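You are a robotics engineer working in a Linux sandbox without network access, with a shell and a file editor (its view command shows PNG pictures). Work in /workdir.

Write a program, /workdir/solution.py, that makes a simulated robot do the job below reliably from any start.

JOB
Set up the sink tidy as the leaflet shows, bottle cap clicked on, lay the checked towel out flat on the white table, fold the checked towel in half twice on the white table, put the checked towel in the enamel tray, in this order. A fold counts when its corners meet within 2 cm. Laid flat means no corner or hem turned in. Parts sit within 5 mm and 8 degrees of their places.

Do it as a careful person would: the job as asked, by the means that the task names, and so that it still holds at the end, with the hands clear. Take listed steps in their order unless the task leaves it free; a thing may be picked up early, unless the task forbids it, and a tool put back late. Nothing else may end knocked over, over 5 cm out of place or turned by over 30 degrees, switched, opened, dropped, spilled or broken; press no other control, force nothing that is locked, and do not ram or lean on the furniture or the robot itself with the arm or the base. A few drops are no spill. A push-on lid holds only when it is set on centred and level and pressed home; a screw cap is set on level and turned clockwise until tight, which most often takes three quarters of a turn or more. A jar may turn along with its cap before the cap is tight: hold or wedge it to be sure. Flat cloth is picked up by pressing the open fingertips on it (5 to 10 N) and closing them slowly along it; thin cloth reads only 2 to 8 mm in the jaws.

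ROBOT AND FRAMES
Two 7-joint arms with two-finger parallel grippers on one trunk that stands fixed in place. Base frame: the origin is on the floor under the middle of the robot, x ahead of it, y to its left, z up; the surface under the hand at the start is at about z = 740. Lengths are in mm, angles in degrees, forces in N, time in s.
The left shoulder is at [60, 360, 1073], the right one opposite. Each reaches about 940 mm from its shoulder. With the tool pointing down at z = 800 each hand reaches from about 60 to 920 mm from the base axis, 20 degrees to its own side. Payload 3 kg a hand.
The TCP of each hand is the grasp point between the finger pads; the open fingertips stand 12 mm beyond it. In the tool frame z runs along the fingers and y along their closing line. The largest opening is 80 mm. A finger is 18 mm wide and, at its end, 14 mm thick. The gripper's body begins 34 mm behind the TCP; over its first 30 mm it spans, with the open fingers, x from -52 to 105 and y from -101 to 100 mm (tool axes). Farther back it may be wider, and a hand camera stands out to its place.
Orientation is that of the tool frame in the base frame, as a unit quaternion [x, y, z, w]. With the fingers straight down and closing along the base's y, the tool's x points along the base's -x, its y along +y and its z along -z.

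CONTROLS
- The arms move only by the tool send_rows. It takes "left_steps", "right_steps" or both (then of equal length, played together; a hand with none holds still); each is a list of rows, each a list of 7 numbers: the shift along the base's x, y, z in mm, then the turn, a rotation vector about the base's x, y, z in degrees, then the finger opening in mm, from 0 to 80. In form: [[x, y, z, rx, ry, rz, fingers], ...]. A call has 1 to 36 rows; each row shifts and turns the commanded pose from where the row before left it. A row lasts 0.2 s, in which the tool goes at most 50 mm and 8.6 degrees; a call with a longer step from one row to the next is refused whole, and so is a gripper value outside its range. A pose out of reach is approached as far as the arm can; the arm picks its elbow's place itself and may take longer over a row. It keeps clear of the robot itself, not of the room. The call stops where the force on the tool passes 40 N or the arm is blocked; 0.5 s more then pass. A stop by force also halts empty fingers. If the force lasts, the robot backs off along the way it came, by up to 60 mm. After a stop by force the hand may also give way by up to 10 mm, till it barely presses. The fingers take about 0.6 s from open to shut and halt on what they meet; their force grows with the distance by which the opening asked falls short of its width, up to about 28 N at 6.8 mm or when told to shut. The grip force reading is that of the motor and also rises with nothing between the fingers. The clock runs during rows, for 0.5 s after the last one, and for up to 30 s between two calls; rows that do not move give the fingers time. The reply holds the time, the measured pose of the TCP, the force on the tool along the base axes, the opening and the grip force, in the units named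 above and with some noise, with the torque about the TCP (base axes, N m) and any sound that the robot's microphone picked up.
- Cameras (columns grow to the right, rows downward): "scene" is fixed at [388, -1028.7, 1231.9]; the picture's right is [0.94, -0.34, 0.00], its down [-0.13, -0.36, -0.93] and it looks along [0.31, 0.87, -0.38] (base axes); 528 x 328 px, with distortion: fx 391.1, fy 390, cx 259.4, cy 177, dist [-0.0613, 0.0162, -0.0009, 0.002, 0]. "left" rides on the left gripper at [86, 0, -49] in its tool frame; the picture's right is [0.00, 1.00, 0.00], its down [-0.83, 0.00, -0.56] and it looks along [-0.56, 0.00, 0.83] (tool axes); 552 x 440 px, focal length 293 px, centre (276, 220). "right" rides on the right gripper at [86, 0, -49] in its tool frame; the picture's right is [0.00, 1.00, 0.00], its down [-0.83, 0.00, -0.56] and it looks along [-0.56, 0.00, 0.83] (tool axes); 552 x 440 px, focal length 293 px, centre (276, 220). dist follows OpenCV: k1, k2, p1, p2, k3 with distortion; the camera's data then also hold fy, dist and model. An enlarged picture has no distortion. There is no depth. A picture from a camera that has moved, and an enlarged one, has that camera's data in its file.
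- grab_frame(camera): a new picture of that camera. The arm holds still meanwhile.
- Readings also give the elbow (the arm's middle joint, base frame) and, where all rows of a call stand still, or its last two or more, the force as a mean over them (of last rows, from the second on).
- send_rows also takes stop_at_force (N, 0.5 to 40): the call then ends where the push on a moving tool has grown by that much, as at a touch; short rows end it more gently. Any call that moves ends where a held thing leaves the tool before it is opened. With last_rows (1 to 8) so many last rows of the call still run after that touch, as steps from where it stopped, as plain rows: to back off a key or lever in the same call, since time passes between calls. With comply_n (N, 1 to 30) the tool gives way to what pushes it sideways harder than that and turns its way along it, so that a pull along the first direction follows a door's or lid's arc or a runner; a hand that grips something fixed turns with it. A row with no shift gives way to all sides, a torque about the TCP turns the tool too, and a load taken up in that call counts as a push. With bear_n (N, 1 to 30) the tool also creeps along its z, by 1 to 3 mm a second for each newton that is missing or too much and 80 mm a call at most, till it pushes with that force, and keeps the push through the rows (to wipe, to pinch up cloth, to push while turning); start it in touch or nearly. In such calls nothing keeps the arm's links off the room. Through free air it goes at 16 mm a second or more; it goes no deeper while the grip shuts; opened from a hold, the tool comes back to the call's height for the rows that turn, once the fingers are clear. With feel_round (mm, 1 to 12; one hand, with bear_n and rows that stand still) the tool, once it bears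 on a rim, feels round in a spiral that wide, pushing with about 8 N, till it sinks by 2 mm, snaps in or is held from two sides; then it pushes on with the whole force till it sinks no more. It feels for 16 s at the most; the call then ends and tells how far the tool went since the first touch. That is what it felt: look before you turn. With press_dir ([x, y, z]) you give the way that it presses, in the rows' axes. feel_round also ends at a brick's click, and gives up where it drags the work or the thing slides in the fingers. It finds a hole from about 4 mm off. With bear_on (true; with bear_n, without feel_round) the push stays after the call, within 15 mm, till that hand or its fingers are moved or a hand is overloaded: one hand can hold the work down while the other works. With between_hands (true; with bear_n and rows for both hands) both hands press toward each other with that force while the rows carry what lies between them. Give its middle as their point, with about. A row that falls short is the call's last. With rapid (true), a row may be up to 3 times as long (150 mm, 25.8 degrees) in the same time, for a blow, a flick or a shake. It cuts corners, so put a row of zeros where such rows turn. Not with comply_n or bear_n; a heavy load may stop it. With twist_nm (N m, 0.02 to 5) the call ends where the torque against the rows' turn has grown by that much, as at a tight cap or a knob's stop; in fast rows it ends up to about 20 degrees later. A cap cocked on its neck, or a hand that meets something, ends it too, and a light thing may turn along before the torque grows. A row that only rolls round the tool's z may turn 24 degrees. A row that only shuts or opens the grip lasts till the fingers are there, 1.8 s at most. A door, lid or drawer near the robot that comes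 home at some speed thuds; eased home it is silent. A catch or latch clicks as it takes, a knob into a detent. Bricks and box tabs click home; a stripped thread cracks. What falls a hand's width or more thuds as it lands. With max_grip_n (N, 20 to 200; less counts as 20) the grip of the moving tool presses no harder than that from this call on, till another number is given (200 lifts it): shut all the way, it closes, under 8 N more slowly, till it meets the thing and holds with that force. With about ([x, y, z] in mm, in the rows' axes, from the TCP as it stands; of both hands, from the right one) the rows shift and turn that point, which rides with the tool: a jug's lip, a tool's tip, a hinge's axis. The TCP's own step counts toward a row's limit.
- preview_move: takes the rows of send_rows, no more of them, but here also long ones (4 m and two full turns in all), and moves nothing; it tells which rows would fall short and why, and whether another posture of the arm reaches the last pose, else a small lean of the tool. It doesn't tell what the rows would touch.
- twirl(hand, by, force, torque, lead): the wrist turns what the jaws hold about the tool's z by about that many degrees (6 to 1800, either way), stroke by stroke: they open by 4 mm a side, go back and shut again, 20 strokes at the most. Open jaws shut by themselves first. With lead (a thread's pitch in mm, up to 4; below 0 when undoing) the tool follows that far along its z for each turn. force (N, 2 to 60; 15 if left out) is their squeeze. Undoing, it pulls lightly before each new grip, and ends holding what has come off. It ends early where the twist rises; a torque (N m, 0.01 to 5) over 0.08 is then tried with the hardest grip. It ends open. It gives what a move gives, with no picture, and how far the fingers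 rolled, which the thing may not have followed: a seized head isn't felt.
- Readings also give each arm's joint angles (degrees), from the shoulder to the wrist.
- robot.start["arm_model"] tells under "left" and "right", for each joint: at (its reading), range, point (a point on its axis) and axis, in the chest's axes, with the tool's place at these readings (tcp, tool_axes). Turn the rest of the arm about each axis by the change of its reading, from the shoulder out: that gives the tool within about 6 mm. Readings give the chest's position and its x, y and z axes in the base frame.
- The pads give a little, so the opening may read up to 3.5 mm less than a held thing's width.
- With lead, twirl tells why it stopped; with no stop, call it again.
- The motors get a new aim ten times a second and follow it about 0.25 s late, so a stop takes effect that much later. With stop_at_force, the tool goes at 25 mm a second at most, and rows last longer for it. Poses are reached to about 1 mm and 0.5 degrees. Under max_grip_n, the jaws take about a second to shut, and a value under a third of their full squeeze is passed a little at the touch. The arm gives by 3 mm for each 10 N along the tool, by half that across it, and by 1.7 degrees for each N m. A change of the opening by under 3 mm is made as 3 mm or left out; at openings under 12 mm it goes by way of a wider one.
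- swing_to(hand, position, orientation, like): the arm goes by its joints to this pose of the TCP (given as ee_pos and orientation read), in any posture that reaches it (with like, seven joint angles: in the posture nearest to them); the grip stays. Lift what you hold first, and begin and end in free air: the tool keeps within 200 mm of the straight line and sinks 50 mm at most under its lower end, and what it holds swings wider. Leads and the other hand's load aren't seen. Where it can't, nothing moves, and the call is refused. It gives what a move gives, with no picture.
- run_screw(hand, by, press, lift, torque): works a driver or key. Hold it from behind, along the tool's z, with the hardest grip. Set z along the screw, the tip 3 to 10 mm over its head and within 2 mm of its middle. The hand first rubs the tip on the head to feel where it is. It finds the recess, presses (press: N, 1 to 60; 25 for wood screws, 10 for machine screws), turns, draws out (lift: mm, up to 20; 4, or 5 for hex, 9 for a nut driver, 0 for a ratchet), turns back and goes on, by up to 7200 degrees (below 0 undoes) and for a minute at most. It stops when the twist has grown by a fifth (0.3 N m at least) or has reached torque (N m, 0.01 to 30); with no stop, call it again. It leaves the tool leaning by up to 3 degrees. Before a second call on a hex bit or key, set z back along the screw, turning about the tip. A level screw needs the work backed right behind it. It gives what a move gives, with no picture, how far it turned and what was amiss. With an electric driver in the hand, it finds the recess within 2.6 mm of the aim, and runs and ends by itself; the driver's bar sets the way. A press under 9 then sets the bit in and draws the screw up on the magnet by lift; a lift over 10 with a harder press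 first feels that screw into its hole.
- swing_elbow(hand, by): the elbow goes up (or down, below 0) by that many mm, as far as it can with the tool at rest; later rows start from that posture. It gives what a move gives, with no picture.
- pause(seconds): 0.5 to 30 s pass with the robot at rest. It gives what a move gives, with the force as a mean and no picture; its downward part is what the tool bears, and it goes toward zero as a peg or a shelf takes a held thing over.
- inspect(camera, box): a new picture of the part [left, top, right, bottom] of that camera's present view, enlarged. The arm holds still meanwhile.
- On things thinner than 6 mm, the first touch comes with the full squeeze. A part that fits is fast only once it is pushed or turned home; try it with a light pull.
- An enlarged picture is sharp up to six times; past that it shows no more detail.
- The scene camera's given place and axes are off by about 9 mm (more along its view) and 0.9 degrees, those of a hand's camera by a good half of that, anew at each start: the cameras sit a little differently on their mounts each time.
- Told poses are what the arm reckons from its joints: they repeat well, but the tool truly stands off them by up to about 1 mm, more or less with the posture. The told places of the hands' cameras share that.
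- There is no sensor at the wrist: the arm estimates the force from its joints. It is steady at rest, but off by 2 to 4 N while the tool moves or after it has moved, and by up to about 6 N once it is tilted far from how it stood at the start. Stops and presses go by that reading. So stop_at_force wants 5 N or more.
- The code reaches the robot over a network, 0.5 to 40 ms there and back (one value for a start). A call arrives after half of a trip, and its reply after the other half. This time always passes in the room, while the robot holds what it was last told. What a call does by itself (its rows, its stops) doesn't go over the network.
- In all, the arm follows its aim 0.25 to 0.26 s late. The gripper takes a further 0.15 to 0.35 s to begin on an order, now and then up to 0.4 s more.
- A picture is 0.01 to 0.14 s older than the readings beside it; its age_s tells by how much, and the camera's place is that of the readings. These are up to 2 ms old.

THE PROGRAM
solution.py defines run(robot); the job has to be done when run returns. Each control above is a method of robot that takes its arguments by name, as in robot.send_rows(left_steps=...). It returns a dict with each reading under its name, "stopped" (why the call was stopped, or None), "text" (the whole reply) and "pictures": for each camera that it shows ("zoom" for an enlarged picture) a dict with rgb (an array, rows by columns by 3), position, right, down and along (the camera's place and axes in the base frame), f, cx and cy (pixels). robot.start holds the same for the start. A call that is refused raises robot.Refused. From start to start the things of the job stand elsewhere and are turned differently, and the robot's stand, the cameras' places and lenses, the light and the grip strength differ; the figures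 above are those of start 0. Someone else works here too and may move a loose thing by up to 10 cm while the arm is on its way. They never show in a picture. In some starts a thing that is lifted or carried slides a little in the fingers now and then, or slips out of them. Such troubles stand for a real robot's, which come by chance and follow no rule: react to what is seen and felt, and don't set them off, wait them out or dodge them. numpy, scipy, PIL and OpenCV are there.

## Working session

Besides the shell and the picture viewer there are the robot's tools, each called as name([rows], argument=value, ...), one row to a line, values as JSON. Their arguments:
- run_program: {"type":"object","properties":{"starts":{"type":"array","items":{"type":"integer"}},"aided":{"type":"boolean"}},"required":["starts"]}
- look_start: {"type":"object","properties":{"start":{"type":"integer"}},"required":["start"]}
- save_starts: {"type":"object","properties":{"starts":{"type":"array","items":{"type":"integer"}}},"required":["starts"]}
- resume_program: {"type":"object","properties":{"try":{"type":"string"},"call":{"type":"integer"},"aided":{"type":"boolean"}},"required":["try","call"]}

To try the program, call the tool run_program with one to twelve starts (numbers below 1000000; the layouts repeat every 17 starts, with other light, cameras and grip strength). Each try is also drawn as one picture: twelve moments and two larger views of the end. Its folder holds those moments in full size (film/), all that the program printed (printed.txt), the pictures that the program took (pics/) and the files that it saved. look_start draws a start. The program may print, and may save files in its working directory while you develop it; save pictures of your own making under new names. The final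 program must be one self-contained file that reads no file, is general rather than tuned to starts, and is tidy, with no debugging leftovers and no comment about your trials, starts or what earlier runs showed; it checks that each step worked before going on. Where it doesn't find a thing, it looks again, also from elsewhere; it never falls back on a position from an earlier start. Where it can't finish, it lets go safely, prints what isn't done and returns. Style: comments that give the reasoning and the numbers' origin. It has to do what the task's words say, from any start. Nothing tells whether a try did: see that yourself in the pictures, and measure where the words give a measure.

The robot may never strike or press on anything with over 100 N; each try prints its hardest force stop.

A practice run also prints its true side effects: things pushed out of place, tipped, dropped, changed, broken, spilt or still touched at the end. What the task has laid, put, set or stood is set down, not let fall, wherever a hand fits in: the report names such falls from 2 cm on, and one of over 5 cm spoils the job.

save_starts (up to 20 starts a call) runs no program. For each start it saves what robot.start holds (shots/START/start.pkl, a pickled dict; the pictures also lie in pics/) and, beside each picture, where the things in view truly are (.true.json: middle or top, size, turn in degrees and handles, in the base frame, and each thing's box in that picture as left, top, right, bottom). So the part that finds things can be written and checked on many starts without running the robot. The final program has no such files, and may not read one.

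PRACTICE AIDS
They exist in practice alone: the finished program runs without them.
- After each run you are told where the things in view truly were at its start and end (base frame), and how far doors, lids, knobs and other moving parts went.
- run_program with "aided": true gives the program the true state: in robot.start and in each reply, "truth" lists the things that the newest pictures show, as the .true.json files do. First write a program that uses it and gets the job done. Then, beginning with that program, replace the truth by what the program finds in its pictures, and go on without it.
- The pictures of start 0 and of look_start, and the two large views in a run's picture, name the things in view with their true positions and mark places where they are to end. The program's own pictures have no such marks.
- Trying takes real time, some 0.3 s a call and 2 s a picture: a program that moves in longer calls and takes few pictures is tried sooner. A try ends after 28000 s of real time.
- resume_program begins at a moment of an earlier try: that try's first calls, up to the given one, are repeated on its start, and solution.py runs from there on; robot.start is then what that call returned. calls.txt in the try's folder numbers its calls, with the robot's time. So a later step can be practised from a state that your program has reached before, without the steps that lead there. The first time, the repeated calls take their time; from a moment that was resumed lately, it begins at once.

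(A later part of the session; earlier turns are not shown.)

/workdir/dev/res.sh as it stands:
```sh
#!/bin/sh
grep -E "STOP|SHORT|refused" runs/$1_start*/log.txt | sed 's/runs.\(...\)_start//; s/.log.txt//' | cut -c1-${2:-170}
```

run_program(starts=[0,1,2,3,6,8,9,10,11,13,15,16], aided=true)

```text
start 0: the program ran to its end; ended at 316 s after 153 calls; force stops 1, the hardest at 42 N; side effects: towel tray is still touched; picture: runs/045_start0/film.png
truly, at the start (base frame, mm): sink tidy middle [501.0, -283.0, 756.0], turned 154.0 degrees; dish sponge middle [700.0, -323.0, 769.0], turned -46.0 degrees; brush cup middle [405.0, -141.0, 773.0], turned -103.0 degrees; pot brush middle [437.0, -440.0, 790.0], turned 97.0 degrees; soap bottle middle [525.0, -425.0, 797.0], turned -146.0 degrees; bottle cap middle [484.0, -151.0, 753.0], turned 22.0 degrees; checked towel middle [543.0, 118.0, 753.0], its own corners [[408.0, -19.0, 741.0], [729.0, 38.0, 741.0], [683.0, 244.0, 741.0], [356.0, 197.0, 741.0]], 39% lying open; white table top [675.0, 70.0, 740.0], turned 90.0 degrees; towel tray top [580.0, 492.0, 744.0], turned -73.0 degrees; sink tidy leaflet middle [865.0, -258.0, 873.0], turned -86.0 degrees; enamel tray middle [580.0, 492.0, 754.0], turned -73.0 degrees
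truly, at the end (base frame, mm): sink tidy middle [501.0, -283.0, 756.0], turned 154.0 degrees; dish sponge middle [700.0, -323.0, 769.0], turned -46.0 degrees; brush cup middle [405.0, -141.0, 773.0], turned -103.0 degrees; pot brush middle [437.0, -440.0, 790.0], turned 97.0 degrees; soap bottle middle [525.0, -425.0, 797.0], turned -146.0 degrees; bottle cap middle [484.0, -151.0, 753.0], turned 22.0 degrees; checked towel middle [459.0, 126.0, 746.0], its own corners [[390.0, -23.0, 743.0], [387.0, -18.0, 742.0], [459.0, 227.0, 768.0], [394.0, -21.0, 752.0]], 27% lying open; white table top [675.0, 70.0, 740.0], turned 90.0 degrees; towel tray top [468.0, 399.0, 744.0], turned 0.0 degrees; enamel tray middle [468.0, 399.0, 754.0], turned 0.0 degrees
flat [355, 518, 353, 511] 746.0; F1 [-3  5] [2 7]; fold2 275 [[3, -5], [82, 258], [7, -3]]; GAVE UP the towel left the fingers

start 1: the program ran to its end; ended at 340 s after 162 calls; force stops 0; side effects: towel tray is still touched; picture: runs/045_start1/film.png
truly, at the start (base frame, mm): sink tidy middle [646.0, -353.0, 756.0], turned 104.0 degrees; dish sponge middle [804.0, -208.0, 769.0], turned 76.0 degrees; brush cup middle [484.0, -126.0, 773.0], turned 142.0 degrees; pot brush middle [471.0, -431.0, 790.0], turned -110.0 degrees; soap bottle middle [797.0, -317.0, 797.0], turned 29.0 degrees; bottle cap middle [691.0, -201.0, 753.0], turned 121.0 degrees; checked towel middle [659.0, 128.0, 753.0], its own corners [[506.0, 11.0, 741.0], [832.0, 25.0, 741.0], [812.0, 240.0, 743.0], [484.0, 232.0, 741.0]], 39% lying open; white table top [775.0, 70.0, 740.0], turned 90.0 degrees; towel tray top [650.0, 488.0, 744.0], turned -78.0 degrees; enamel tray middle [650.0, 488.0, 754.0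], turned -78.0 degrees
truly, at the end (base frame, mm): sink tidy middle [646.0, -353.0, 756.0], turned 104.0 degrees; dish sponge middle [804.0, -208.0, 769.0], turned 76.0 degrees; brush cup middle [484.0, -126.0, 773.0], turned 142.0 degrees; pot brush middle [471.0, -431.0, 790.0], turned -110.0 degrees; soap bottle middle [797.0, -317.0, 797.0], turned 29.0 degrees; bottle cap middle [691.0, -201.0, 753.0], turned 121.0 degrees; checked towel middle [535.0, 152.0, 746.0], its own corners [[458.0, 4.0, 743.0], [454.0, 9.0, 741.0], [583.0, 275.0, 769.0], [474.0, 0.0, 750.0]], 27% lying open; white table top [775.0, 70.0, 740.0], turned 90.0 degrees; towel tray top [539.0, 436.0, 744.0], turned -1.0 degrees; enamel tray middle [539.0, 436.0, 754.0], turned -1.0 degrees
flat [356, 514, 353, 513] 744.0; flat [356, 514, 353, 513] 744.0; F1 [-4  6] [3 7]; fold2 310 [[4, -6], [139, 273], [19, -9]]; GAVE UP the towel left the fingers

start 2: the program ran to its end; ended at 329 s after 156 calls; force stops 1, the hardest at 43 N; side effects: towel tray is still touched; red towel is still touched; picture: runs/045_start2/film.png
truly, at the start (base frame, mm): sink tidy middle [609.0, -203.0, 756.0], turned 89.0 degrees; dish sponge middle [761.0, -268.0, 769.0], turned 138.0 degrees; brush cup middle [544.0, -384.0, 773.0], turned -134.0 degrees; pot brush middle [626.0, -448.0, 790.0], turned -7.0 degrees; soap bottle middle [770.0, -157.0, 797.0], turned -179.0 degrees; bottle cap middle [458.0, -405.0, 753.0], turned -19.0 degrees; checked towel middle [654.0, 69.0, 753.0], its own corners [[467.0, 23.0, 741.0], [771.0, -95.0, 741.0], [839.0, 110.0, 742.0], [535.0, 234.0, 741.0]], 40% lying open; white table top [775.0, 70.0, 740.0], turned 90.0 degrees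; towel tray top [747.0, 500.0, 744.0], turned -79.0 degrees
truly, at the end (base frame, mm): sink tidy middle [609.0, -203.0, 756.0], turned 89.0 degrees; dish sponge middle [761.0, -268.0, 769.0], turned 138.0 degrees; brush cup middle [544.0, -384.0, 773.0], turned -134.0 degrees; pot brush middle [626.0, -448.0, 790.0], turned -7.0 degrees; soap bottle middle [770.0, -157.0, 797.0], turned -179.0 degrees; bottle cap middle [458.0, -405.0, 753.0], turned -19.0 degrees; checked towel middle [538.0, 400.0, 745.0], its own corners [[463.0, 274.0, 742.0], [461.0, 280.0, 741.0], [471.0, 274.0, 749.0], [475.0, 256.0, 741.0]], 25% lying open; white table top [775.0, 70.0, 740.0], turned 90.0 degrees; towel tray top [540.0, 682.0, 744.0], turned 0.0 degrees; enamel tray middle [540.0, 682.0, 754.0], turned 0.0 degrees
flat [354, 515, 353, 514] 746.0; F1 [-2  6] [3 6]; fold2 31 [[2, -6], [8, -19], [11, -29]]; GAVE UP the towel left the fingers

start 3: the program ran to its end; ended at 325 s after 159 calls; force stops 0; side effects: towel tray is still touched; red towel is still touched; picture: runs/045_start3/film.png
truly, at the start (base frame, mm): sink tidy middle [547.0, -189.0, 756.0], turned -180.0 degrees; dish sponge middle [768.0, -227.0, 769.0], turned 130.0 degrees; brush cup middle [463.0, -427.0, 773.0], turned 123.0 degrees; pot brush middle [809.0, -451.0, 790.0], turned 165.0 degrees; soap bottle middle [595.0, -325.0, 797.0], turned 81.0 degrees; bottle cap middle [475.0, -540.0, 753.0], turned -65.0 degrees; checked towel middle [700.0, 41.0, 753.0], its own corners [[542.0, -70.0, 741.0], [868.0, -70.0, 741.0], [861.0, 141.0, 743.0], [530.0, 152.0, 741.0]], 39% lying open; white table top [775.0, 20.0, 740.0], turned 90.0 degrees; towel tray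 top [685.0, 376.0, 744.0], turned -90.0 degrees; enamel tray middle [685.0, 376.0, 754.0], turned -90.0 degrees
truly, at the end (base frame, mm): sink tidy middle [547.0, -189.0, 756.0], turned -180.0 degrees; dish sponge middle [768.0, -227.0, 769.0], turned 130.0 degrees; brush cup middle [463.0, -427.0, 773.0], turned 123.0 degrees; pot brush middle [809.0, -451.0, 790.0], turned 165.0 degrees; soap bottle middle [595.0, -325.0, 797.0], turned 81.0 degrees; bottle cap middle [475.0, -540.0, 753.0], turned -65.0 degrees; checked towel middle [527.0, 129.0, 746.0], its own corners [[454.0, -17.0, 743.0], [451.0, -11.0, 741.0], [538.0, 238.0, 767.0], [467.0, -20.0, 748.0]], 26% lying open; white table top [775.0, 20.0, 740.0], turned 90.0 degrees; towel tray top [545.0, 402.0, 744.0], turned -1.0 degrees; enamel tray middle [545.0, 402.0, 754.0], turned -1.0 degrees
flat [354, 515, 353, 514] 745.0; F1 [-2  6] [4 6]; fold2 280 [[3, -6], [91, 259], [16, -9]]; GAVE UP the towel left the fingers

start 6: the program ran to its end; ended at 353 s after 166 calls; force stops 1, the hardest at 41 N; side effects: none; picture: runs/045_start6/film.png
truly, at the start (base frame, mm): sink tidy middle [513.0, -355.0, 756.0], turned 58.0 degrees; dish sponge middle [580.0, -150.0, 769.0], turned -112.0 degrees; brush cup middle [467.0, -193.0, 773.0], turned 142.0 degrees; pot brush middle [305.0, -273.0, 790.0], turned 16.0 degrees; soap bottle middle [678.0, -315.0, 797.0], turned 2.0 degrees; bottle cap middle [367.0, -187.0, 753.0], turned -106.0 degrees; checked towel middle [499.0, 157.0, 751.0], its own corners [[341.0, 42.0, 741.0], [667.0, 41.0, 741.0], [658.0, 255.0, 741.0], [327.0, 261.0, 741.0]], 43% lying open; white table top [625.0, 70.0, 740.0], turned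 90.0 degrees; towel tray top [478.0, 461.0, 744.0], turned -69.0 degrees; sink tidy leaflet middle [842.0, -181.0, 873.0], turned -84.0 degrees; enamel tray middle [478.0, 461.0, 754.0], turned -69.0 degrees
truly, at the end (base frame, mm): sink tidy middle [513.0, -355.0, 756.0], turned 58.0 degrees; dish sponge middle [580.0, -150.0, 769.0], turned -112.0 degrees; brush cup middle [467.0, -193.0, 773.0], turned 142.0 degrees; pot brush middle [305.0, -273.0, 790.0], turned 16.0 degrees; soap bottle middle [678.0, -315.0, 797.0], turned 2.0 degrees; bottle cap middle [367.0, -187.0, 753.0], turned -106.0 degrees; checked towel middle [460.0, 154.0, 746.0], its own corners [[383.0, 1.0, 742.0], [380.0, 5.0, 741.0], [435.0, 262.0, 750.0], [395.0, 2.0, 749.0]], 27% lying open; white table top [625.0, 70.0, 740.0], turned 90.0 degrees; towel tray top [474.0, 460.0, 744.0], turned 0.0 degrees; enamel tray middle [474.0, 460.0, 754.0], turned 0.0 degrees
flat [355, 516, 353, 512] 745.0; F1 [-3  4] [3 6]; fold2 266 [[3, -4], [55, 257], [15, -3]]; GAVE UP the towel left the fingers

start 8: the program ran to its end; ended at 386 s after 193 calls; force stops 1, the hardest at 42 N; side effects: towel tray is still touched; picture: runs/045_start8/film.png
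truly, at the start (base frame, mm): sink tidy middle [617.0, -421.0, 756.0], turned -65.0 degrees; dish sponge middle [449.0, -502.0, 769.0], turned -77.0 degrees; brush cup middle [755.0, -194.0, 773.0], turned 9.0 degrees; pot brush middle [554.0, -262.0, 790.0], turned 135.0 degrees; soap bottle middle [860.0, -477.0, 797.0], turned -78.0 degrees; bottle cap middle [667.0, -173.0, 753.0], turned -171.0 degrees; checked towel middle [640.0, 93.0, 753.0], its own corners [[465.0, 13.0, 741.0], [785.0, -46.0, 741.0], [815.0, 166.0, 743.0], [493.0, 235.0, 741.0]], 39% lying open; white table top [775.0, 20.0, 740.0], turned 90.0 degrees; towel tray top [657.0, 356.0, 744.0], turned -101.0 degrees; enamel tray middle [657.0, 356.0, 754.0], turned -101.0 degrees
truly, at the end (base frame, mm): sink tidy middle [617.0, -421.0, 756.0], turned -65.0 degrees; dish sponge middle [449.0, -502.0, 769.0], turned -77.0 degrees; brush cup middle [755.0, -194.0, 773.0], turned 9.0 degrees; pot brush middle [554.0, -262.0, 790.0], turned 135.0 degrees; soap bottle middle [860.0, -477.0, 797.0], turned -78.0 degrees; bottle cap middle [667.0, -173.0, 753.0], turned -171.0 degrees; checked towel middle [524.0, 175.0, 749.0], its own corners [[453.0, 41.0, 743.0], [448.0, 45.0, 741.0], [544.0, 289.0, 758.0], [487.0, 35.0, 780.0]], 25% lying open; white table top [775.0, 20.0, 740.0], turned 90.0 degrees; towel tray top [541.0, 450.0, 744.0], turned -2.0 degrees; enamel tray middle [541.0, 450.0, 754.0], turned -2.0 degrees
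flat [354, 383, 348, 516] 771.0; flat [354, 383, 348, 516] 771.0; flat [354, 383, 348, 516] 771.0; flat [352, 507, 352, 513] 747.0; F1 [-4  3] [4 7]; fold2 286 [[5, -4], [98, 266], [39, -10]]; GAVE UP the towel left the fingers

start 9: the program ran to its end; ended at 291 s after 140 calls; force stops 2, the hardest at 41 N; side effects: towel tray is still touched; picture: runs/045_start9/film.png
truly, at the start (base frame, mm): sink tidy middle [607.0, -199.0, 756.0], turned 22.0 degrees; dish sponge middle [711.0, -361.0, 769.0], turned 92.0 degrees; brush cup middle [454.0, -204.0, 773.0], turned 21.0 degrees; pot brush middle [613.0, -357.0, 790.0], turned 174.0 degrees; soap bottle middle [570.0, -459.0, 797.0], turned 115.0 degrees; bottle cap middle [339.0, -458.0, 753.0], turned 97.0 degrees; checked towel middle [565.0, 65.0, 753.0], its own corners [[374.0, 39.0, 741.0], [664.0, -111.0, 741.0], [754.0, 87.0, 743.0], [465.0, 242.0, 741.0]], 39% lying open; white table top [675.0, 20.0, 740.0], turned 90.0 degrees; towel tray top [630.0, 354.0, 744.0], turned -98.0 degrees; sink tidy leaflet middle [891.0, -318.0, 873.0], turned -80.0 degrees; enamel tray middle [630.0, 354.0, 754.0], turned -98.0 degrees
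truly, at the end (base frame, mm): sink tidy middle [607.0, -199.0, 756.0], turned 22.0 degrees; dish sponge middle [711.0, -361.0, 769.0], turned 92.0 degrees; brush cup middle [454.0, -204.0, 773.0], turned 21.0 degrees; pot brush middle [613.0, -357.0, 790.0], turned 174.0 degrees; soap bottle middle [570.0, -459.0, 797.0], turned 115.0 degrees; bottle cap middle [339.0, -458.0, 753.0], turned 97.0 degrees; checked towel middle [465.0, 85.0, 746.0], its own corners [[390.0, -64.0, 744.0], [388.0, -59.0, 741.0], [499.0, 203.0, 769.0], [396.0, -8.0, 763.0]], 27% lying open; white table top [675.0, 20.0, 740.0], turned 90.0 degrees; towel tray top [468.0, 363.0, 744.0], turned 0.0 degrees; enamel tray middle [468.0, 363.0, 754.0], turned 0.0 degrees
flat [355, 516, 353, 512] 745.0; F1 [-2  6] [2 8]; fold2 299 [[2, -5], [119, 270], [9, 51]]; GAVE UP the towel left the fingers

start 10: the program ran to its end; ended at 346 s after 197 calls; force stops 0; side effects: none; picture: runs/045_start10/film.png
truly, at the start (base frame, mm): sink tidy middle [581.0, -275.0, 756.0], turned 75.0 degrees; dish sponge middle [733.0, -298.0, 769.0], turned -147.0 degrees; brush cup middle [833.0, -188.0, 773.0], turned 158.0 degrees; pot brush middle [667.0, -513.0, 790.0], turned 166.0 degrees; soap bottle middle [564.0, -446.0, 797.0], turned -83.0 degrees; bottle cap middle [598.0, -522.0, 753.0], turned 57.0 degrees; checked towel middle [678.0, 27.0, 753.0], its own corners [[527.0, -92.0, 741.0], [852.0, -75.0, 741.0], [831.0, 138.0, 742.0], [501.0, 128.0, 741.0]], 40% lying open; white table top [825.0, 20.0, 740.0], turned 90.0 degrees; towel tray top [690.0, 390.0, 744.0], turned -78.0 degrees; enamel tray middle [690.0, 390.0, 754.0], turned -78.0 degrees
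truly, at the end (base frame, mm): sink tidy middle [581.0, -275.0, 756.0], turned 75.0 degrees; dish sponge middle [733.0, -298.0, 769.0], turned -147.0 degrees; brush cup middle [833.0, -188.0, 773.0], turned 158.0 degrees; pot brush middle [667.0, -513.0, 790.0], turned 166.0 degrees; soap bottle middle [564.0, -446.0, 797.0], turned -83.0 degrees; bottle cap middle [598.0, -522.0, 753.0], turned 57.0 degrees; checked towel middle [665.0, 222.0, 741.0], its own corners [[486.0, -42.0, 741.0], [840.0, -35.0, 743.0], [840.0, 479.0, 746.0], [487.0, 470.0, 741.0]], 100% lying open; white table top [825.0, 20.0, 740.0], turned 90.0 degrees; towel tray top [690.0, 661.0, 744.0], turned -78.0 degrees; enamel tray middle [690.0, 661.0, 754.0], turned -78.0 degrees; sink tidy leaflet middle [1070.0, -190.0, 873.0], turned -93.0 degrees
flat [353, 514, 353, 513] 746.0; flat [353, 514, 353, 513] 746.0; flat [353, 514, 353, 513] 746.0; flat [354, 514, 353, 512] 746.0; flat [354, 514, 353, 512] 746.0; flat [354, 514, 353, 512] 746.0; GAVE UP the towel could not be pinched up

start 11: the program ran to its end; ended at 320 s after 154 calls; force stops 1, the hardest at 40 N; side effects: towel tray is still touched; picture: runs/045_start11/film.png
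truly, at the start (base frame, mm): sink tidy middle [556.0, -380.0, 756.0], turned -90.0 degrees; dish sponge middle [619.0, -236.0, 769.0], turned 80.0 degrees; brush cup middle [526.0, -233.0, 773.0], turned -110.0 degrees; pot brush middle [516.0, -545.0, 790.0], turned 99.0 degrees; soap bottle middle [441.0, -412.0, 797.0], turned 74.0 degrees; bottle cap middle [587.0, -508.0, 753.0], turned -112.0 degrees; checked towel middle [628.0, 12.0, 753.0], its own corners [[480.0, -111.0, 741.0], [805.0, -85.0, 741.0], [780.0, 127.0, 742.0], [449.0, 109.0, 741.0]], 40% lying open; white table top [725.0, 20.0, 740.0], turned 90.0 degrees; towel tray top [669.0, 431.0, 744.0], turned -73.0 degrees; sink tidy leaflet middle [900.0, -331.0, 873.0], turned -83.0 degrees
truly, at the end (base frame, mm): sink tidy middle [556.0, -380.0, 756.0], turned -90.0 degrees; dish sponge middle [619.0, -236.0, 769.0], turned 80.0 degrees; brush cup middle [526.0, -233.0, 773.0], turned -110.0 degrees; pot brush middle [516.0, -545.0, 790.0], turned 99.0 degrees; soap bottle middle [441.0, -412.0, 797.0], turned 74.0 degrees; bottle cap middle [587.0, -508.0, 753.0], turned -112.0 degrees; checked towel middle [477.0, 63.0, 746.0], its own corners [[402.0, -85.0, 742.0], [399.0, -81.0, 741.0], [484.0, 164.0, 767.0], [415.0, -80.0, 752.0]], 26% lying open; white table top [725.0, 20.0, 740.0], turned 90.0 degrees; towel tray top [489.0, 336.0, 744.0], turned 0.0 degrees; enamel tray middle [489.0, 336.0, 754.0], turned 0.0 degrees
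flat [354, 516, 354, 513] 745.0; F1 [-4  4] [3 5]; fold2 277 [[4, -5], [91, 258], [16, 1]]; GAVE UP the towel left the fingers

start 13: the program ran to its end; ended at 487 s after 234 calls; force stops 1, the hardest at 41 N; side effects: towel tray is still touched; picture: runs/045_start13/film.png
truly, at the start (base frame, mm): sink tidy middle [422.0, -391.0, 756.0], turned -86.0 degrees; dish sponge middle [534.0, -273.0, 769.0], turned -12.0 degrees; brush cup middle [565.0, -406.0, 773.0], turned 86.0 degrees; pot brush middle [330.0, -244.0, 790.0], turned -163.0 degrees; soap bottle middle [418.0, -130.0, 797.0], turned 108.0 degrees; bottle cap middle [294.0, -412.0, 753.0], turned -124.0 degrees; checked towel middle [533.0, 79.0, 753.0], its own corners [[353.0, 10.0, 741.0], [668.0, -71.0, 741.0], [711.0, 141.0, 742.0], [395.0, 227.0, 741.0]], 39% lying open; white table top [625.0, 70.0, 740.0], turned 90.0 degrees; towel tray top [564.0, 404.0, 744.0], turned -69.0 degrees; enamel tray middle [564.0, 404.0, 754.0], turned -69.0 degrees; sink tidy leaflet middle [820.0, -266.0, 873.0], turned -98.0 degrees
truly, at the end (base frame, mm): sink tidy middle [422.0, -391.0, 756.0], turned -86.0 degrees; dish sponge middle [534.0, -273.0, 769.0], turned -12.0 degrees; brush cup middle [565.0, -406.0, 773.0], turned 86.0 degrees; pot brush middle [330.0, -244.0, 790.0], turned -163.0 degrees; soap bottle middle [418.0, -130.0, 797.0], turned 108.0 degrees; bottle cap middle [294.0, -412.0, 753.0], turned -124.0 degrees; checked towel middle [453.0, 158.0, 746.0], its own corners [[388.0, 8.0, 741.0], [402.0, 44.0, 741.0], [466.0, 251.0, 745.0], [390.0, 15.0, 753.0]], 27% lying open; white table top [625.0, 70.0, 740.0], turned 90.0 degrees; towel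 tray top [474.0, 433.0, 744.0], turned -1.0 degrees; enamel tray middle [474.0, 433.0, 754.0], turned -1.0 degrees; sink tidy leaflet middle [820.0, -266.0, 873.0], turned -98.0 degrees
flat [332, 510, 352, 514] 755.0; flat [333, 508, 351, 512] 755.0; flat [335, 506, 351, 514] 756.0; F1 [12 31] [4 6]; fold2 259 [[-15, -36], [66, 210], [-13, -29]]; GAVE UP the towel left the fingers

start 15: the program ran to its end; ended at 315 s after 150 calls; force stops 1, the hardest at 46 N; side effects: towel tray is still touched; red towel is still touched; picture: runs/045_start15/film.png
truly, at the start (base frame, mm): sink tidy middle [461.0, -420.0, 756.0], turned -55.0 degrees; dish sponge middle [648.0, -459.0, 769.0], turned 70.0 degrees; brush cup middle [460.0, -197.0, 773.0], turned -39.0 degrees; pot brush middle [680.0, -266.0, 790.0], turned 75.0 degrees; soap bottle middle [771.0, -427.0, 797.0], turned -33.0 degrees; bottle cap middle [616.0, -207.0, 753.0], turned 78.0 degrees; checked towel middle [589.0, 123.0, 753.0], its own corners [[475.0, -31.0, 741.0], [784.0, 72.0, 741.0], [708.0, 272.0, 743.0], [391.0, 177.0, 741.0]], 39% lying open; white table top [725.0, 70.0, 740.0], turned 90.0 degrees; towel tray top [685.0, 453.0, 744.0], turned -88.0 degrees; enamel tray middle [685.0, 453.0, 754.0], turned -88.0 degrees
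truly, at the end (base frame, mm): sink tidy middle [461.0, -420.0, 756.0], turned -55.0 degrees; dish sponge middle [648.0, -459.0, 769.0], turned 70.0 degrees; brush cup middle [460.0, -197.0, 773.0], turned -39.0 degrees; pot brush middle [680.0, -266.0, 790.0], turned 75.0 degrees; soap bottle middle [771.0, -427.0, 797.0], turned -33.0 degrees; bottle cap middle [616.0, -207.0, 753.0], turned 78.0 degrees; checked towel middle [485.0, 359.0, 747.0], its own corners [[401.0, 240.0, 745.0], [399.0, 245.0, 744.0], [434.0, 233.0, 759.0], [459.0, 216.0, 766.0]], 24% lying open; white table top [725.0, 70.0, 740.0], turned 90.0 degrees; towel tray top [485.0, 635.0, 744.0], turned 0.0 degrees; enamel tray middle [485.0, 635.0, 754.0], turned 0.0 degrees
flat [353, 515, 353, 512] 745.0; F1 [-2  5] [3 7]; fold2 75 [[2, -5], [36, -19], [63, -36]]; GAVE UP the towel left the fingers

start 16: the program ran to its end; ended at 455 s after 207 calls; force stops 1, the hardest at 46 N; side effects: towel tray is still touched; picture: runs/045_start16/film.png
truly, at the start (base frame, mm): sink tidy middle [671.0, -328.0, 756.0], turned -47.0 degrees; dish sponge middle [568.0, -133.0, 769.0], turned 110.0 degrees; brush cup middle [370.0, -210.0, 773.0], turned -44.0 degrees; pot brush middle [488.0, -375.0, 790.0], turned 40.0 degrees; soap bottle middle [521.0, -234.0, 797.0], turned 51.0 degrees; bottle cap middle [484.0, -457.0, 753.0], turned 135.0 degrees; checked towel middle [516.0, 81.0, 750.0], its own corners [[394.0, -72.0, 741.0], [709.0, 12.0, 741.0], [646.0, 216.0, 741.0], [323.0, 137.0, 741.0]], 44% lying open; white table top [675.0, 70.0, 740.0], turned 90.0 degrees; towel tray top [510.0, 395.0, 744.0], turned -101.0 degrees; enamel tray middle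 [510.0, 395.0, 754.0], turned -101.0 degrees; sink tidy leaflet middle [910.0, -220.0, 873.0], turned -90.0 degrees
truly, at the end (base frame, mm): sink tidy middle [671.0, -328.0, 756.0], turned -47.0 degrees; dish sponge middle [568.0, -133.0, 769.0], turned 110.0 degrees; brush cup middle [370.0, -210.0, 773.0], turned -44.0 degrees; pot brush middle [488.0, -375.0, 790.0], turned 40.0 degrees; soap bottle middle [521.0, -234.0, 797.0], turned 51.0 degrees; bottle cap middle [484.0, -457.0, 753.0], turned 135.0 degrees; checked towel middle [459.0, 169.0, 747.0], its own corners [[382.0, 20.0, 744.0], [379.0, 24.0, 741.0], [493.0, 278.0, 765.0], [431.0, 62.0, 743.0]], 27% lying open; white table top [675.0, 70.0, 740.0], turned 90.0 degrees; towel tray top [466.0, 443.0, 744.0], turned 0.0 degrees; enamel tray middle [466.0, 443.0, 754.0], turned 0.0 degrees
flat [353, 499, 308, 517] 766.0; flat [353, 512, 327, 518] 767.0; flat [355, 517, 351, 514] 745.0; F1 [-4  5] [4 6]; fold2 293 [[3, -5], [118, 264], [52, 38]]; GAVE UP the towel left the fingers
```

```bash
cd /workdir; dev/res.sh 045 210; cat runs/045_start0/log.txt | cut -c1-220
```

```text
0:   STOP stopped in row 5 (left hand): the force on the tool passed its limit at 42 N (the readings [[467.0, 255.0, 778.0, 1.0, -0.0, 2.0]]
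1:   SHORT [[440.0, 710.0, 1020.0, -45.0, 0.0, 0.0], [496.0, 282.0, 1120.0, 180.0, 30.0, 0.0]] ['right hand 13 (row 13: the arm is stretched; short by 12.0 mm and 5.0 degrees)']
1:   SHORT [[496.0, 282.0, 1120.0, 180.0, 30.0, 0.0]] ['right hand 2 (row 2: the arm is stretched; short by 8.0 mm and 3.0 degrees)']
1:   SHORT [[496.0, 282.0, 1120.0, 180.0, 30.0, 0.0]] ['right hand 2 (row 2: the arm is stretched; short by 8.0 mm and 3.0 degrees)']
1:   SHORT [[440.0, 710.0, 1020.0, -45.0, 0.0, 0.0], [507.0, 262.0, 1150.0, 180.0, 30.0, 0.0]] ['right hand 2 (row 2: the arm is stretched; short by 8.0 mm and 3.0 degrees)']
1:   SHORT [[507.0, 262.0, 1150.0, 180.0, 30.0, 0.0]] ['right hand 2 (row 2: the arm is stretched; short by 8.0 mm and 3.0 degrees)']
1:   SHORT [[507.0, 262.0, 1150.0, 180.0, 30.0, 0.0]] ['right hand 3 (row 3: the arm is stretched; short by 16.0 mm and 6.0 degrees)']
10:   SHORT [[440.0, 640.0, 1020.0, -45.0, 0.0, 0.0], [600.0, 220.0, 1132.0, 180.0, 22.0, 0.0]] ['right hand 12 (row 12: the arm is stretched; short by 8.0 mm and 3.0 degrees)']
10:   SHORT [[600.0, 220.0, 1132.0, 180.0, 22.0, 0.0]] ['right hand 2 (row 2: the arm is stretched; short by 11.0 mm and 5.0 degrees)']
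10:   SHORT [[600.0, 220.0, 1132.0, 180.0, 22.0, 0.0]] ['right hand 2 (row 2: the arm is stretched; short by 10.0 mm and 4.0 degrees)']
10:   SHORT [[440.0, 640.0, 1020.0, -45.0, 0.0, 0.0], [628.0, 180.0, 1162.0, 180.0, 22.0, 0.0]] ['right hand 2 (row 2: the arm is stretched; short by 11.0 mm and 5.0 degrees)']
10:   SHORT [[628.0, 180.0, 1162.0, 180.0, 22.0, 0.0]] ['right hand 2 (row 2: the arm is stretched; short by 11.0 mm and 5.0 degrees)']
10:   SHORT [[628.0, 180.0, 1162.0, 180.0, 22.0, 0.0]] ['right hand 2 (row 2: the arm is stretched; short by 7.0 mm and 3.0 degrees)']
10:   SHORT [[440.0, 640.0, 1020.0, -45.0, 0.0, 0.0], [560.0, 180.0, 1179.0, 180.0, 30.0, 0.0]] ['right hand 2 (row 2: the arm is stretched; short by 7.0 mm and 3.0 degrees)']
10:   SHORT [[560.0, 180.0, 1179.0, 180.0, 30.0, 0.0]] ['right hand 2 (row 2: the arm is stretched; short by 8.0 mm and 3.0 degrees)']
10:   SHORT [[440.0, 640.0, 1020.0, -45.0, 0.0, 0.0], [600.0, 222.0, 1132.0, 180.0, 22.0, 0.0]] ['right hand 11 (row 11: the arm is stretched; short by 5.0 mm and 2.0 degrees)']
10:   SHORT [[600.0, 222.0, 1132.0, 180.0, 22.0, 0.0]] ['right hand 2 (row 2: the arm is stretched; short by 7.0 mm and 3.0 degrees)']
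10:   SHORT [[600.0, 222.0, 1132.0, 180.0, 22.0, 0.0]] ['right hand 2 (row 2: the arm is stretched; short by 11.0 mm and 5.0 degrees)']
10:   SHORT [[440.0, 640.0, 1020.0, -45.0, 0.0, 0.0], [632.0, 174.0, 1162.0, 180.0, 22.0, 0.0]] ['right hand 2 (row 2: the arm is stretched; short by 7.0 mm and 3.0 degrees)']
10:   SHORT [[632.0, 174.0, 1162.0, 180.0, 22.0, 0.0]] ['right hand 2 (row 2: the arm is stretched; short by 11.0 mm and 5.0 degrees)']
10:   SHORT [[632.0, 174.0, 1162.0, 180.0, 22.0, 0.0]] ['right hand 2 (row 2: the arm is stretched; short by 7.0 mm and 3.0 degrees)']
10:   SHORT [[440.0, 640.0, 1020.0, -45.0, 0.0, 0.0], [564.0, 177.0, 1179.0, 180.0, 30.0, 0.0]] ['right hand 3 (row 3: the arm is stretched; short by 15.0 mm and 6.0 degrees)']
10:   SHORT [[564.0, 177.0, 1179.0, 180.0, 30.0, 0.0]] ['right hand 2 (row 2: the arm is stretched; short by 7.0 mm and 3.0 degrees)']
10:   SHORT [[814.0, 468.0, 795.0, -90.0, 0.0, 0.0], [814.0, -25.0, 795.0, 89.0, 0.0, 0.0]] ['right hand 2 (row 2: the arm is stretched; short by 25.0 mm and 5.0 degrees)']
10:   SHORT [[814.0, 468.0, 754.0, -90.0, 0.0, 0.0], [814.0, -25.0, 754.0, 89.0, 0.0, -0.0]] ['right hand 1 (row 1: the arm is stretched; short by 5.0 mm and 0.0 degrees)']
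10:   SHORT [[814.0, 467.0, 757.0, -90.0, -0.0, -0.0], [812.0, -26.0, 757.0, 89.0, -2.0, -4.0]] ['right hand 5 (row 5: the arm is stretched; short by 9.0 mm and 0.0 degrees)']
10:   SHORT [[810.0, 462.0, 795.0, -90.0, 0.0, 0.0], [811.0, -19.0, 795.0, 89.0, 0.0, 0.0]] ['right hand 1 (row 1: the arm is stretched; short by 12.0 mm and 1.0 degrees)']
10:   SHORT [[810.0, 462.0, 754.0, -90.0, 0.0, 0.0], [811.0, -19.0, 754.0, 89.0, 0.0, 0.0]] ['right hand 2 (row 2: the arm is stretched; short by 12.0 mm and 0.0 degrees)']
10:   SHORT [[812.0, 464.0, 757.0, -90.0, -0.0, -0.0], [807.0, -26.0, 757.0, 89.0, -1.0, -3.0]] ['right hand 5 (row 5: the arm is stretched; short by 9.0 mm and 0.0 degrees)']
10:   SHORT [[807.0, 456.0, 795.0, -90.0, 0.0, 0.0], [807.0, -13.0, 795.0, 89.0, 0.0, 0.0]] ['right hand 1 (row 1: the arm is stretched; short by 16.0 mm and 1.0 degrees)']
10:   SHORT [[807.0, 456.0, 754.0, -90.0, 0.0, 0.0], [807.0, -13.0, 754.0, 89.0, 0.0, 0.0]] ['right hand 2 (row 2: the arm is stretched; short by 12.0 mm and 0.0 degrees)']
10:   SHORT [[809.0, 459.0, 757.0, -90.0, 0.0, 0.0], [804.0, -24.0, 757.0, 89.0, -1.0, -2.0]] ['right hand 6 (row 6: the arm is stretched; short by 9.0 mm and 0.0 degrees)']
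11:   STOP stopped in row 5 (left hand): the force on the tool passed its limit at 40 N (the readings [[488.0, 184.0, 778.0, 1.0, -0.0, 2.0]]
13:   STOP stopped in row 5 (left hand): the force on the tool passed its limit at 41 N (the readings [[470.0, 287.0, 778.0, -0.0, -0.0, 2.0]]
15:   STOP stopped in row 28 (left hand): the force on the tool passed its limit at 46 N (the reading [[485.0, 470.0, 780.0, 0.0, -0.0, -2.0]]
16:   STOP stopped in row 5 (left hand): the force on the tool passed its limit at 46 N (the readings [[467.0, 291.0, 779.0, 1.0, -0.0, 2.0]]
2:   SHORT [[440.0, 690.0, 1020.0, -45.0, 0.0, 0.0], [496.0, 270.0, 1120.0, 180.0, 30.0, 0.0]] ['right hand 15 (row 15: the arm is stretched; short by 16.0 mm and 7.0 degrees)']
2:   SHORT [[496.0, 270.0, 1120.0, 180.0, 30.0, 0.0]] ['right hand 4 (row 4: the arm is stretched; short by 16.0 mm and 7.0 degrees)']
2:   STOP stopped in row 28 (left hand): the force on the tool passed its limit at 43 N (the reading [[541.0, 522.0, 780.0, -0.0, -0.0, -2.0]]
3:   SHORT [[440.0, 680.0, 1020.0, -45.0, 0.0, 0.0], [550.0, 255.0, 1132.0, 180.0, 22.0, 0.0]] ['right hand 14 (row 14: the arm is stretched; short by 8.0 mm and 3.0 degrees)']
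3:   SHORT [[550.0, 255.0, 1132.0, 180.0, 22.0, 0.0]] ['right hand 2 (row 2: the arm is stretched; short by 8.0 mm and 3.0 degrees)']
3:   STOP stopped in row 3 (left hand): the held thing left the tool; the commanded pose is now the  [[541.0, 234.0, 781.0, -1.0, -0.0, -2.0]]
8:   SHORT [[440.0, 730.0, 1020.0, -45.0, 0.0, 0.0], [496.0, 302.0, 1120.0, 180.0, 30.0, 0.0]] ['right hand 12 (row 12: the arm is stretched; short by 14.0 mm and 6.0 degrees)']
8:   SHORT [[496.0, 302.0, 1120.0, 180.0, 30.0, 0.0]] ['right hand 2 (row 2: the arm is stretched; short by 13.0 mm and 5.0 degrees)']
8:   SHORT [[496.0, 302.0, 1120.0, 180.0, 30.0, 0.0]] ['right hand 2 (row 2: the arm is stretched; short by 11.0 mm and 5.0 degrees)']
8:   SHORT [[440.0, 730.0, 1020.0, -45.0, 0.0, 0.0], [492.0, 269.0, 1150.0, 180.0, 30.0, 0.0]] ['right hand 2 (row 2: the arm is stretched; short by 7.0 mm and 3.0 degrees)']
8:   SHORT [[492.0, 269.0, 1150.0, 180.0, 30.0, 0.0]] ['right hand 2 (row 2: the arm is stretched; short by 8.0 mm and 3.0 degrees)']
8:   SHORT [[492.0, 269.0, 1150.0, 180.0, 30.0, 0.0]] ['right hand 2 (row 2: the arm is stretched; short by 12.0 mm and 5.0 degrees)']
8:   SHORT [[440.0, 730.0, 1020.0, -45.0, 0.0, 0.0], [482.0, 264.0, 1179.0, 180.0, 30.0, 0.0]] ['right hand 2 (row 2: the arm is stretched; short by 8.0 mm and 3.0 degrees)']
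8:   SHORT [[482.0, 264.0, 1179.0, 180.0, 30.0, 0.0]] ['right hand 2 (row 2: the arm is stretched; short by 8.0 mm and 3.0 degrees)']
8:   SHORT [[482.0, 264.0, 1179.0, 180.0, 30.0, 0.0]] ['right hand 2 (row 2: the arm is stretched; short by 8.0 mm and 3.0 degrees)']
8:   STOP stopped in row 5 (left hand): the force on the tool passed its limit at 42 N (the readings [[537.0, 302.0, 778.0, -0.0, -0.0, 2.0]]
9:   STOP stopped in row 1 (left hand): the force on the tool passed its limit at 40 N (the readings [[467.0, 439.0, 755.0, 1.0, -0.0, 0.0]]
9:   STOP stopped in row 5 (left hand): the force on the tool passed its limit at 41 N (the readings [[469.0, 212.0, 779.0, 1.0, -0.0, 2.0]]
mount [ 0.78 -4.14 -9.23  0.01  0.17 -0.25]
{'wide': 50, 'more': -4, 'aside': 0, 'low': 763, 'gap': 30, 'tube': (40, 60), 'high': 812}
line 260 front 310.0
   rim 3.0
   tray [578.0, 712.0, 740.0, -73.0, 0.0, 0.0] [580.0, 712.0, 740.0, -73.0, 0.0, 0.0]
  [41] towel pleated [[408, -19, 741], [729, 38, 741], [683, 244, 741], [356, 197, 741]] 781.0 0.39 sides [326, 211, 330, 222] spread 405 w 79.4 80.2
   cloth 69751 6 True [356. 228.] 7 [[403, -15], [726, 39], [682, 242], [350, 204]]
   bear 2 [5.7] [753.1]
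  [66] towel drawn [[409, -18, 741], [729, 38, 741], [654, 357, 741], [357, 189, 741]] 778.0 0.52 sides [325, 328, 341, 213] spread 448 w 80.2 80.2
   cloth 92245 33 True [344. 334.] 13 [[406, -18], [726, 39], [652, 354], [345, 210]]
   bear 4 [6.2, 6.9] [754.5, 750.2]
   held [0.0, 2.7]
   bear 4 [6.4, 7.6] [754.5, 749.5]
   held [2.3, 2.7]
   stretch 240 [0.7, -0.4, 0.5, 1.4, 4.8]
  [127] towel spread [[371, -3, 741], [676, 6, 741], [678, 515, 741], [368, 508, 741]] 771.0 0.9 sides [305, 509, 310, 511] spread 602 w 80.2 79.8
   cloth 161814 84 True [328. 533.] 1 [[371, -2], [692, 3], [671, 534], [368, 507]]
   bear 2 [7.4, 4.5] [754.5, 752.2]
  [149] towel hung [[294, -3, 690], [606, 1, 741], [602, 515, 741], [301, 507, 689]] 746.0 0.91 sides [316, 514, 306, 510] spread 605 w 80.2 79.4
   cloth 155211 84 True [314. 527.] 0 [[302, -4], [603, 2], [600, 512], [320, 513]]
   bear 3 [4.6, 4.2] [754.5, 751.4]
  [175] towel smooth [[336, -2, 741], [691, 0, 741], [691, 518, 741], [338, 509, 741]] 746.0 1.0 sides [355, 518, 353, 511] spread 630 w 80.2 80.2
   cloth 181703 96 True [364. 527.] -1 [[335, 0], [686, 1], [687, 516], [338, 508]]
   flat? [351.0, 515.0, 349.0, 508.0] 96 181703
   bear 4 [6.2, 9.0] [754.5, 748.8]
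   held [2.7, 2.7]
  [213] towel fold1 [[385, -12, 743], [382, -7, 742], [379, 511, 741], [377, 504, 742]] 756.0 0.53 sides [6, 518, 7, 516] spread 523 w 79.4 79.8
   cloth 90553 49 True [186. 530.] 1 [[385, -11], [556, 5], [549, 521], [380, 509]]
   strip [468.93842749  -4.19262238] 0.6 516.0240379059414
   bear 2 [26.2] [754.4]
  [232] towel shut [[385, -12, 743], [382, -7, 742], [401, 492, 758], [394, 489, 760]] 770.0 0.49 sides [6, 500, 8, 501] spread 504 w 4.6 79.8
  [241] towel placed [[385, -12, 743], [382, -7, 742], [464, 252, 770], [394, 98, 753]] 775.0 0.28 sides [6, 273, 170, 111] spread 277 w 2.3 79.8
  [249] towel opened [[385, -12, 743], [382, -7, 742], [464, 253, 770], [389, 83, 749]] 775.0 0.28 sides [6, 274, 187, 95] spread 278 w 39.9 79.8
   bear 6 [6.9] [755.0]
  [269] towel stroked [[385, -11, 743], [382, -7, 742], [462, 252, 755], [387, 59, 765]] 774.0 0.28 sides [5, 271, 207, 73] spread 274 w 69.9 69.5
  [274] towel stroked [[385, -12, 743], [382, -7, 742], [462, 252, 755], [389, -10, 752]] 773.0 0.28 sides [6, 271, 272, 10] spread 275 w 69.9 69.5
  [281] towel fold2 [[385, -12, 743], [382, -7, 742], [464, 251, 756], [389, -10, 752]] 772.0 0.29 sides [6, 271, 272, 10] spread 275 w 79.8 79.8
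   cloth 47871 23 True [202. 295.] 6 [[388, -12], [555, 8], [544, 248], [365, 272]]
   rim 3.0
   tray [465.0, 451.0, 740.0, 0.0, 0.0, 0.0] [465.0, 453.0, 740.0, 1.0, 0.0, 0.0]
   STOP stopped in row 5 (left hand): the force on the tool passed its limit at 42 N (the readings [[467.0, 255.0, 778.0, 1.0, -0.0, 2.0]]
   bear 4 [9.0] [774.3]
  [310] towel tube [[390, -23, 743], [387, -18, 742], [460, 225, 766], [394, -21, 752]] 771.0 0.26 sides [6, 255, 255, 10] spread 259 w 0.0 79.8
```

```bash
cd /workdir; for s in 0 1 2 3 6 8 9 11 13 15 16; do echo "== $s"; grep -A12 " strip" runs/045_start$s/log.txt | grep -E "bear|shut|placed|opened|stroked" | cut -c1-170 | sed 's/sides.*w//' ; done
```

```text
== 0
   bear 2 [26.2] [754.4]
  [232] towel shut [[385, -12, 743], [382, -7, 742], [401, 492, 758], [394, 489, 760]] 770.0 0.49  4.6 79.8
  [241] towel placed [[385, -12, 743], [382, -7, 742], [464, 252, 770], [394, 98, 753]] 775.0 0.28  2.3 79.8
  [249] towel opened [[385, -12, 743], [382, -7, 742], [464, 253, 770], [389, 83, 749]] 775.0 0.28  39.9 79.8
   bear 6 [6.9] [755.0]
  [269] towel stroked [[385, -11, 743], [382, -7, 742], [462, 252, 755], [387, 59, 765]] 774.0 0.28  69.9 69.5
  [274] towel stroked [[385, -12, 743], [382, -7, 742], [462, 252, 755], [389, -10, 752]] 773.0 0.28  69.9 69.5
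== 1
   bear 4 [11.6] [750.0]
  [265] towel shut [[454, 19, 743], [450, 24, 741], [464, 523, 741], [458, 515, 742]] 760.0 0.49  4.4 80.0
  [275] towel placed [[454, 19, 743], [450, 24, 741], [591, 298, 761], [454, 103, 746]] 782.0 0.28  2.3 80.0
  [278] towel opened [[454, 19, 743], [450, 24, 741], [591, 298, 761], [459, 104, 746]] 784.0 0.28  39.9 80.0
   bear 6 [5.8] [754.9]
  [298] towel stroked [[453, 19, 743], [449, 25, 741], [590, 297, 749], [465, 17, 750]] 773.0 0.27  69.9 69.9
  [303] towel stroked [[453, 19, 743], [449, 25, 741], [590, 297, 749], [468, 17, 750]] 779.0 0.27  69.9 69.9
   bear 0 [34.4] [776.7]
== 2
   bear 3 [12.6] [751.0]
  [248] towel shut [[453, -1, 742], [450, 5, 741], [477, 513, 756], [466, 507, 755]] 768.0 0.49  2.3 79.6
  [257] towel placed [[453, -1, 742], [450, 5, 741], [545, 147, 745], [472, 122, 764]] 781.0 0.25  2.3 79.6
  [266] towel opened [[453, -1, 743], [451, 5, 741], [539, 145, 745], [475, 123, 760]] 777.0 0.25  40.2 79.6
   bear 7 [6.4] [752.7]
  [286] towel stroked [[453, -1, 742], [451, 5, 741], [550, 102, 745], [462, -23, 741]] 775.0 0.27  69.8 69.4
  [290] towel stroked [[453, -1, 742], [451, 5, 741], [459, -14, 744], [462, -24, 741]] 766.0 0.27  69.8 69.4
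   bear 0 [35.0] [776.8]
== 3
   bear 5 [11.8] [750.2]
  [246] towel shut [[453, -11, 743], [450, -5, 741], [480, 489, 765], [469, 487, 767]] 767.0 0.48  3.4 79.6
  [256] towel placed [[453, -11, 743], [450, -5, 741], [538, 259, 773], [453, 73, 746]] 774.0 0.28  2.9 79.6
  [259] towel opened [[453, -11, 743], [450, -5, 741], [538, 259, 773], [459, 45, 766]] 781.0 0.28  39.6 79.6
   bear 7 [5.4] [756.1]
  [280] towel stroked [[452, -9, 743], [449, -3, 741], [534, 259, 760], [464, -11, 748]] 775.0 0.27  69.5 69.5
  [284] towel stroked [[452, -9, 743], [449, -3, 741], [534, 259, 759], [465, -12, 749]] 774.0 0.27  69.5 69.5
   bear 0 [34.0] [777.2]
== 6
   bear 3 [12.4] [753.3]
  [278] towel shut [[383, 1, 742], [380, 5, 741], [393, 484, 764], [394, 473, 782]] 785.0 0.48  3.6 80.0
  [288] towel placed [[383, 1, 742], [380, 5, 741], [436, 271, 763], [380, 73, 746]] 778.0 0.27  2.3 80.0
  [292] towel opened [[383, 1, 742], [380, 5, 741], [436, 272, 762], [383, 77, 746]] 778.0 0.27  40.3 80.0
   bear 5 [6.3] [755.6]
  [310] towel stroked [[383, 1, 742], [380, 5, 741], [438, 263, 745], [394, 2, 750]] 779.0 0.27  70.1 69.9
  [315] towel stroked [[383, 1, 742], [380, 5, 741], [439, 262, 744], [395, 2, 749]] 774.0 0.27  70.1 69.9
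   bear 0 [37.9] [776.7]
== 8
   bear 3 [11.8] [752.1]
  [307] towel shut [[451, 44, 742], [447, 47, 741], [462, 526, 748], [463, 514, 777]] 777.0 0.47  4.6 79.6
  [316] towel placed [[451, 44, 742], [447, 47, 741], [540, 311, 751], [463, 94, 744]] 785.0 0.27  2.4 79.6
  [320] towel opened [[451, 44, 742], [447, 47, 741], [539, 312, 749], [463, 96, 744]] 785.0 0.27  39.8 79.6
   bear 5 [6.2] [755.1]
  [338] towel stroked [[452, 42, 742], [448, 45, 741], [548, 310, 754], [487, 38, 785]] 787.0 0.27  69.8 69.6
  [342] towel stroked [[453, 42, 743], [448, 45, 741], [548, 310, 754], [487, 35, 780]] 783.0 0.27  69.8 69.6
== 9
   bear 4 [13.0] [752.5]
  [206] towel shut [[386, -50, 744], [384, -45, 741], [392, 444, 741], [391, 443, 755]] 771.0 0.49  2.5 80.1
  [215] towel placed [[386, -50, 744], [384, -45, 741], [508, 225, 761], [390, 43, 746]] 782.0 0.28  2.2 80.1
  [224] towel opened [[386, -50, 744], [384, -45, 741], [508, 226, 761], [392, 40, 746]] 782.0 0.28  39.8 80.1
   bear 6 [5.7] [756.6]
  [244] towel stroked [[386, -50, 744], [384, -45, 741], [505, 223, 754], [392, 8, 762]] 770.0 0.27  69.7 70.0
  [248] towel stroked [[386, -50, 744], [384, -45, 741], [504, 224, 754], [393, 6, 763]] 769.0 0.27  69.7 70.0
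== 11
   bear 2 [12.8] [753.7]
  [243] towel shut [[402, -79, 742], [398, -75, 741], [426, 428, 760], [421, 426, 761]] 767.0 0.49  7.6 79.4
  [252] towel placed [[402, -79, 742], [398, -75, 741], [487, 184, 771], [407, 2, 748]] 774.0 0.29  2.3 79.4
  [257] towel opened [[402, -79, 742], [398, -75, 741], [487, 185, 770], [412, 7, 747]] 774.0 0.29  40.3 79.4
   bear 5 [6.0] [755.9]
  [276] towel stroked [[402, -79, 742], [398, -75, 741], [487, 184, 758], [415, -74, 752]] 778.0 0.29  69.9 69.5
  [280] towel stroked [[402, -80, 742], [398, -75, 741], [487, 184, 757], [414, -74, 752]] 777.0 0.29  69.9 69.5
== 13
   bear 2 [14.8] [753.7]
  [401] towel shut [[382, 23, 741], [394, 55, 748], [392, 519, 741], [386, 507, 743]] 766.0 0.48  2.3 79.8
  [410] towel placed [[383, 23, 741], [395, 55, 749], [465, 262, 750], [378, 111, 746]] 775.0 0.28  2.3 79.8
  [414] towel opened [[382, 23, 741], [394, 55, 749], [465, 262, 750], [384, 110, 746]] 783.0 0.29  40.0 79.8
   bear 9 [8.2] [753.8]
  [438] towel stroked [[384, 17, 741], [399, 52, 741], [466, 263, 744], [384, 31, 765]] 778.0 0.29  69.9 69.7
  [442] towel stroked [[385, 16, 741], [400, 52, 741], [466, 263, 744], [387, 23, 754]] 772.0 0.29  69.9 69.7
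== 15
   bear 3 [17.9] [752.5]
  [237] towel shut [[402, -38, 745], [400, -33, 744], [430, 469, 752], [417, 458, 752]] 769.0 0.47  2.4 79.9
  [246] towel placed [[404, -40, 745], [402, -36, 744], [440, 69, 746], [416, 33, 744]] 778.0 0.25  2.4 79.9
  [250] towel opened [[404, -39, 745], [402, -35, 744], [445, 72, 758], [425, 34, 753]] 788.0 0.25  40.2 79.9
   bear 7 [5.9] [753.2]
  [271] towel stroked [[404, -40, 745], [402, -35, 744], [433, -32, 753], [463, -57, 772]] 787.0 0.25  70.2 69.9
  [276] towel stroked [[404, -40, 745], [402, -35, 744], [438, -54, 759], [465, -71, 761]] 784.0 0.26  70.2 69.9
   bear 0 [34.1] [776.8]
== 16
   bear 3 [12.2] [751.4]
  [376] towel shut [[382, 20, 744], [379, 25, 741], [412, 532, 746], [410, 529, 749]] 764.0 0.48  6.0 79.9
  [386] towel placed [[382, 20, 744], [379, 25, 741], [496, 300, 752], [406, 103, 743]] 780.0 0.28  2.4 79.9
  [390] towel opened [[382, 20, 744], [379, 25, 741], [496, 300, 751], [405, 103, 743]] 778.0 0.28  39.6 79.9
   bear 4 [5.8] [757.6]
  [405] towel stroked [[382, 20, 744], [379, 25, 741], [498, 289, 749], [415, 65, 745]] 776.0 0.28  69.6 70.1
  [410] towel stroked [[382, 20, 744], [379, 25, 741], [497, 288, 749], [431, 63, 743]] 778.0 0.28  69.6 70.1
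```

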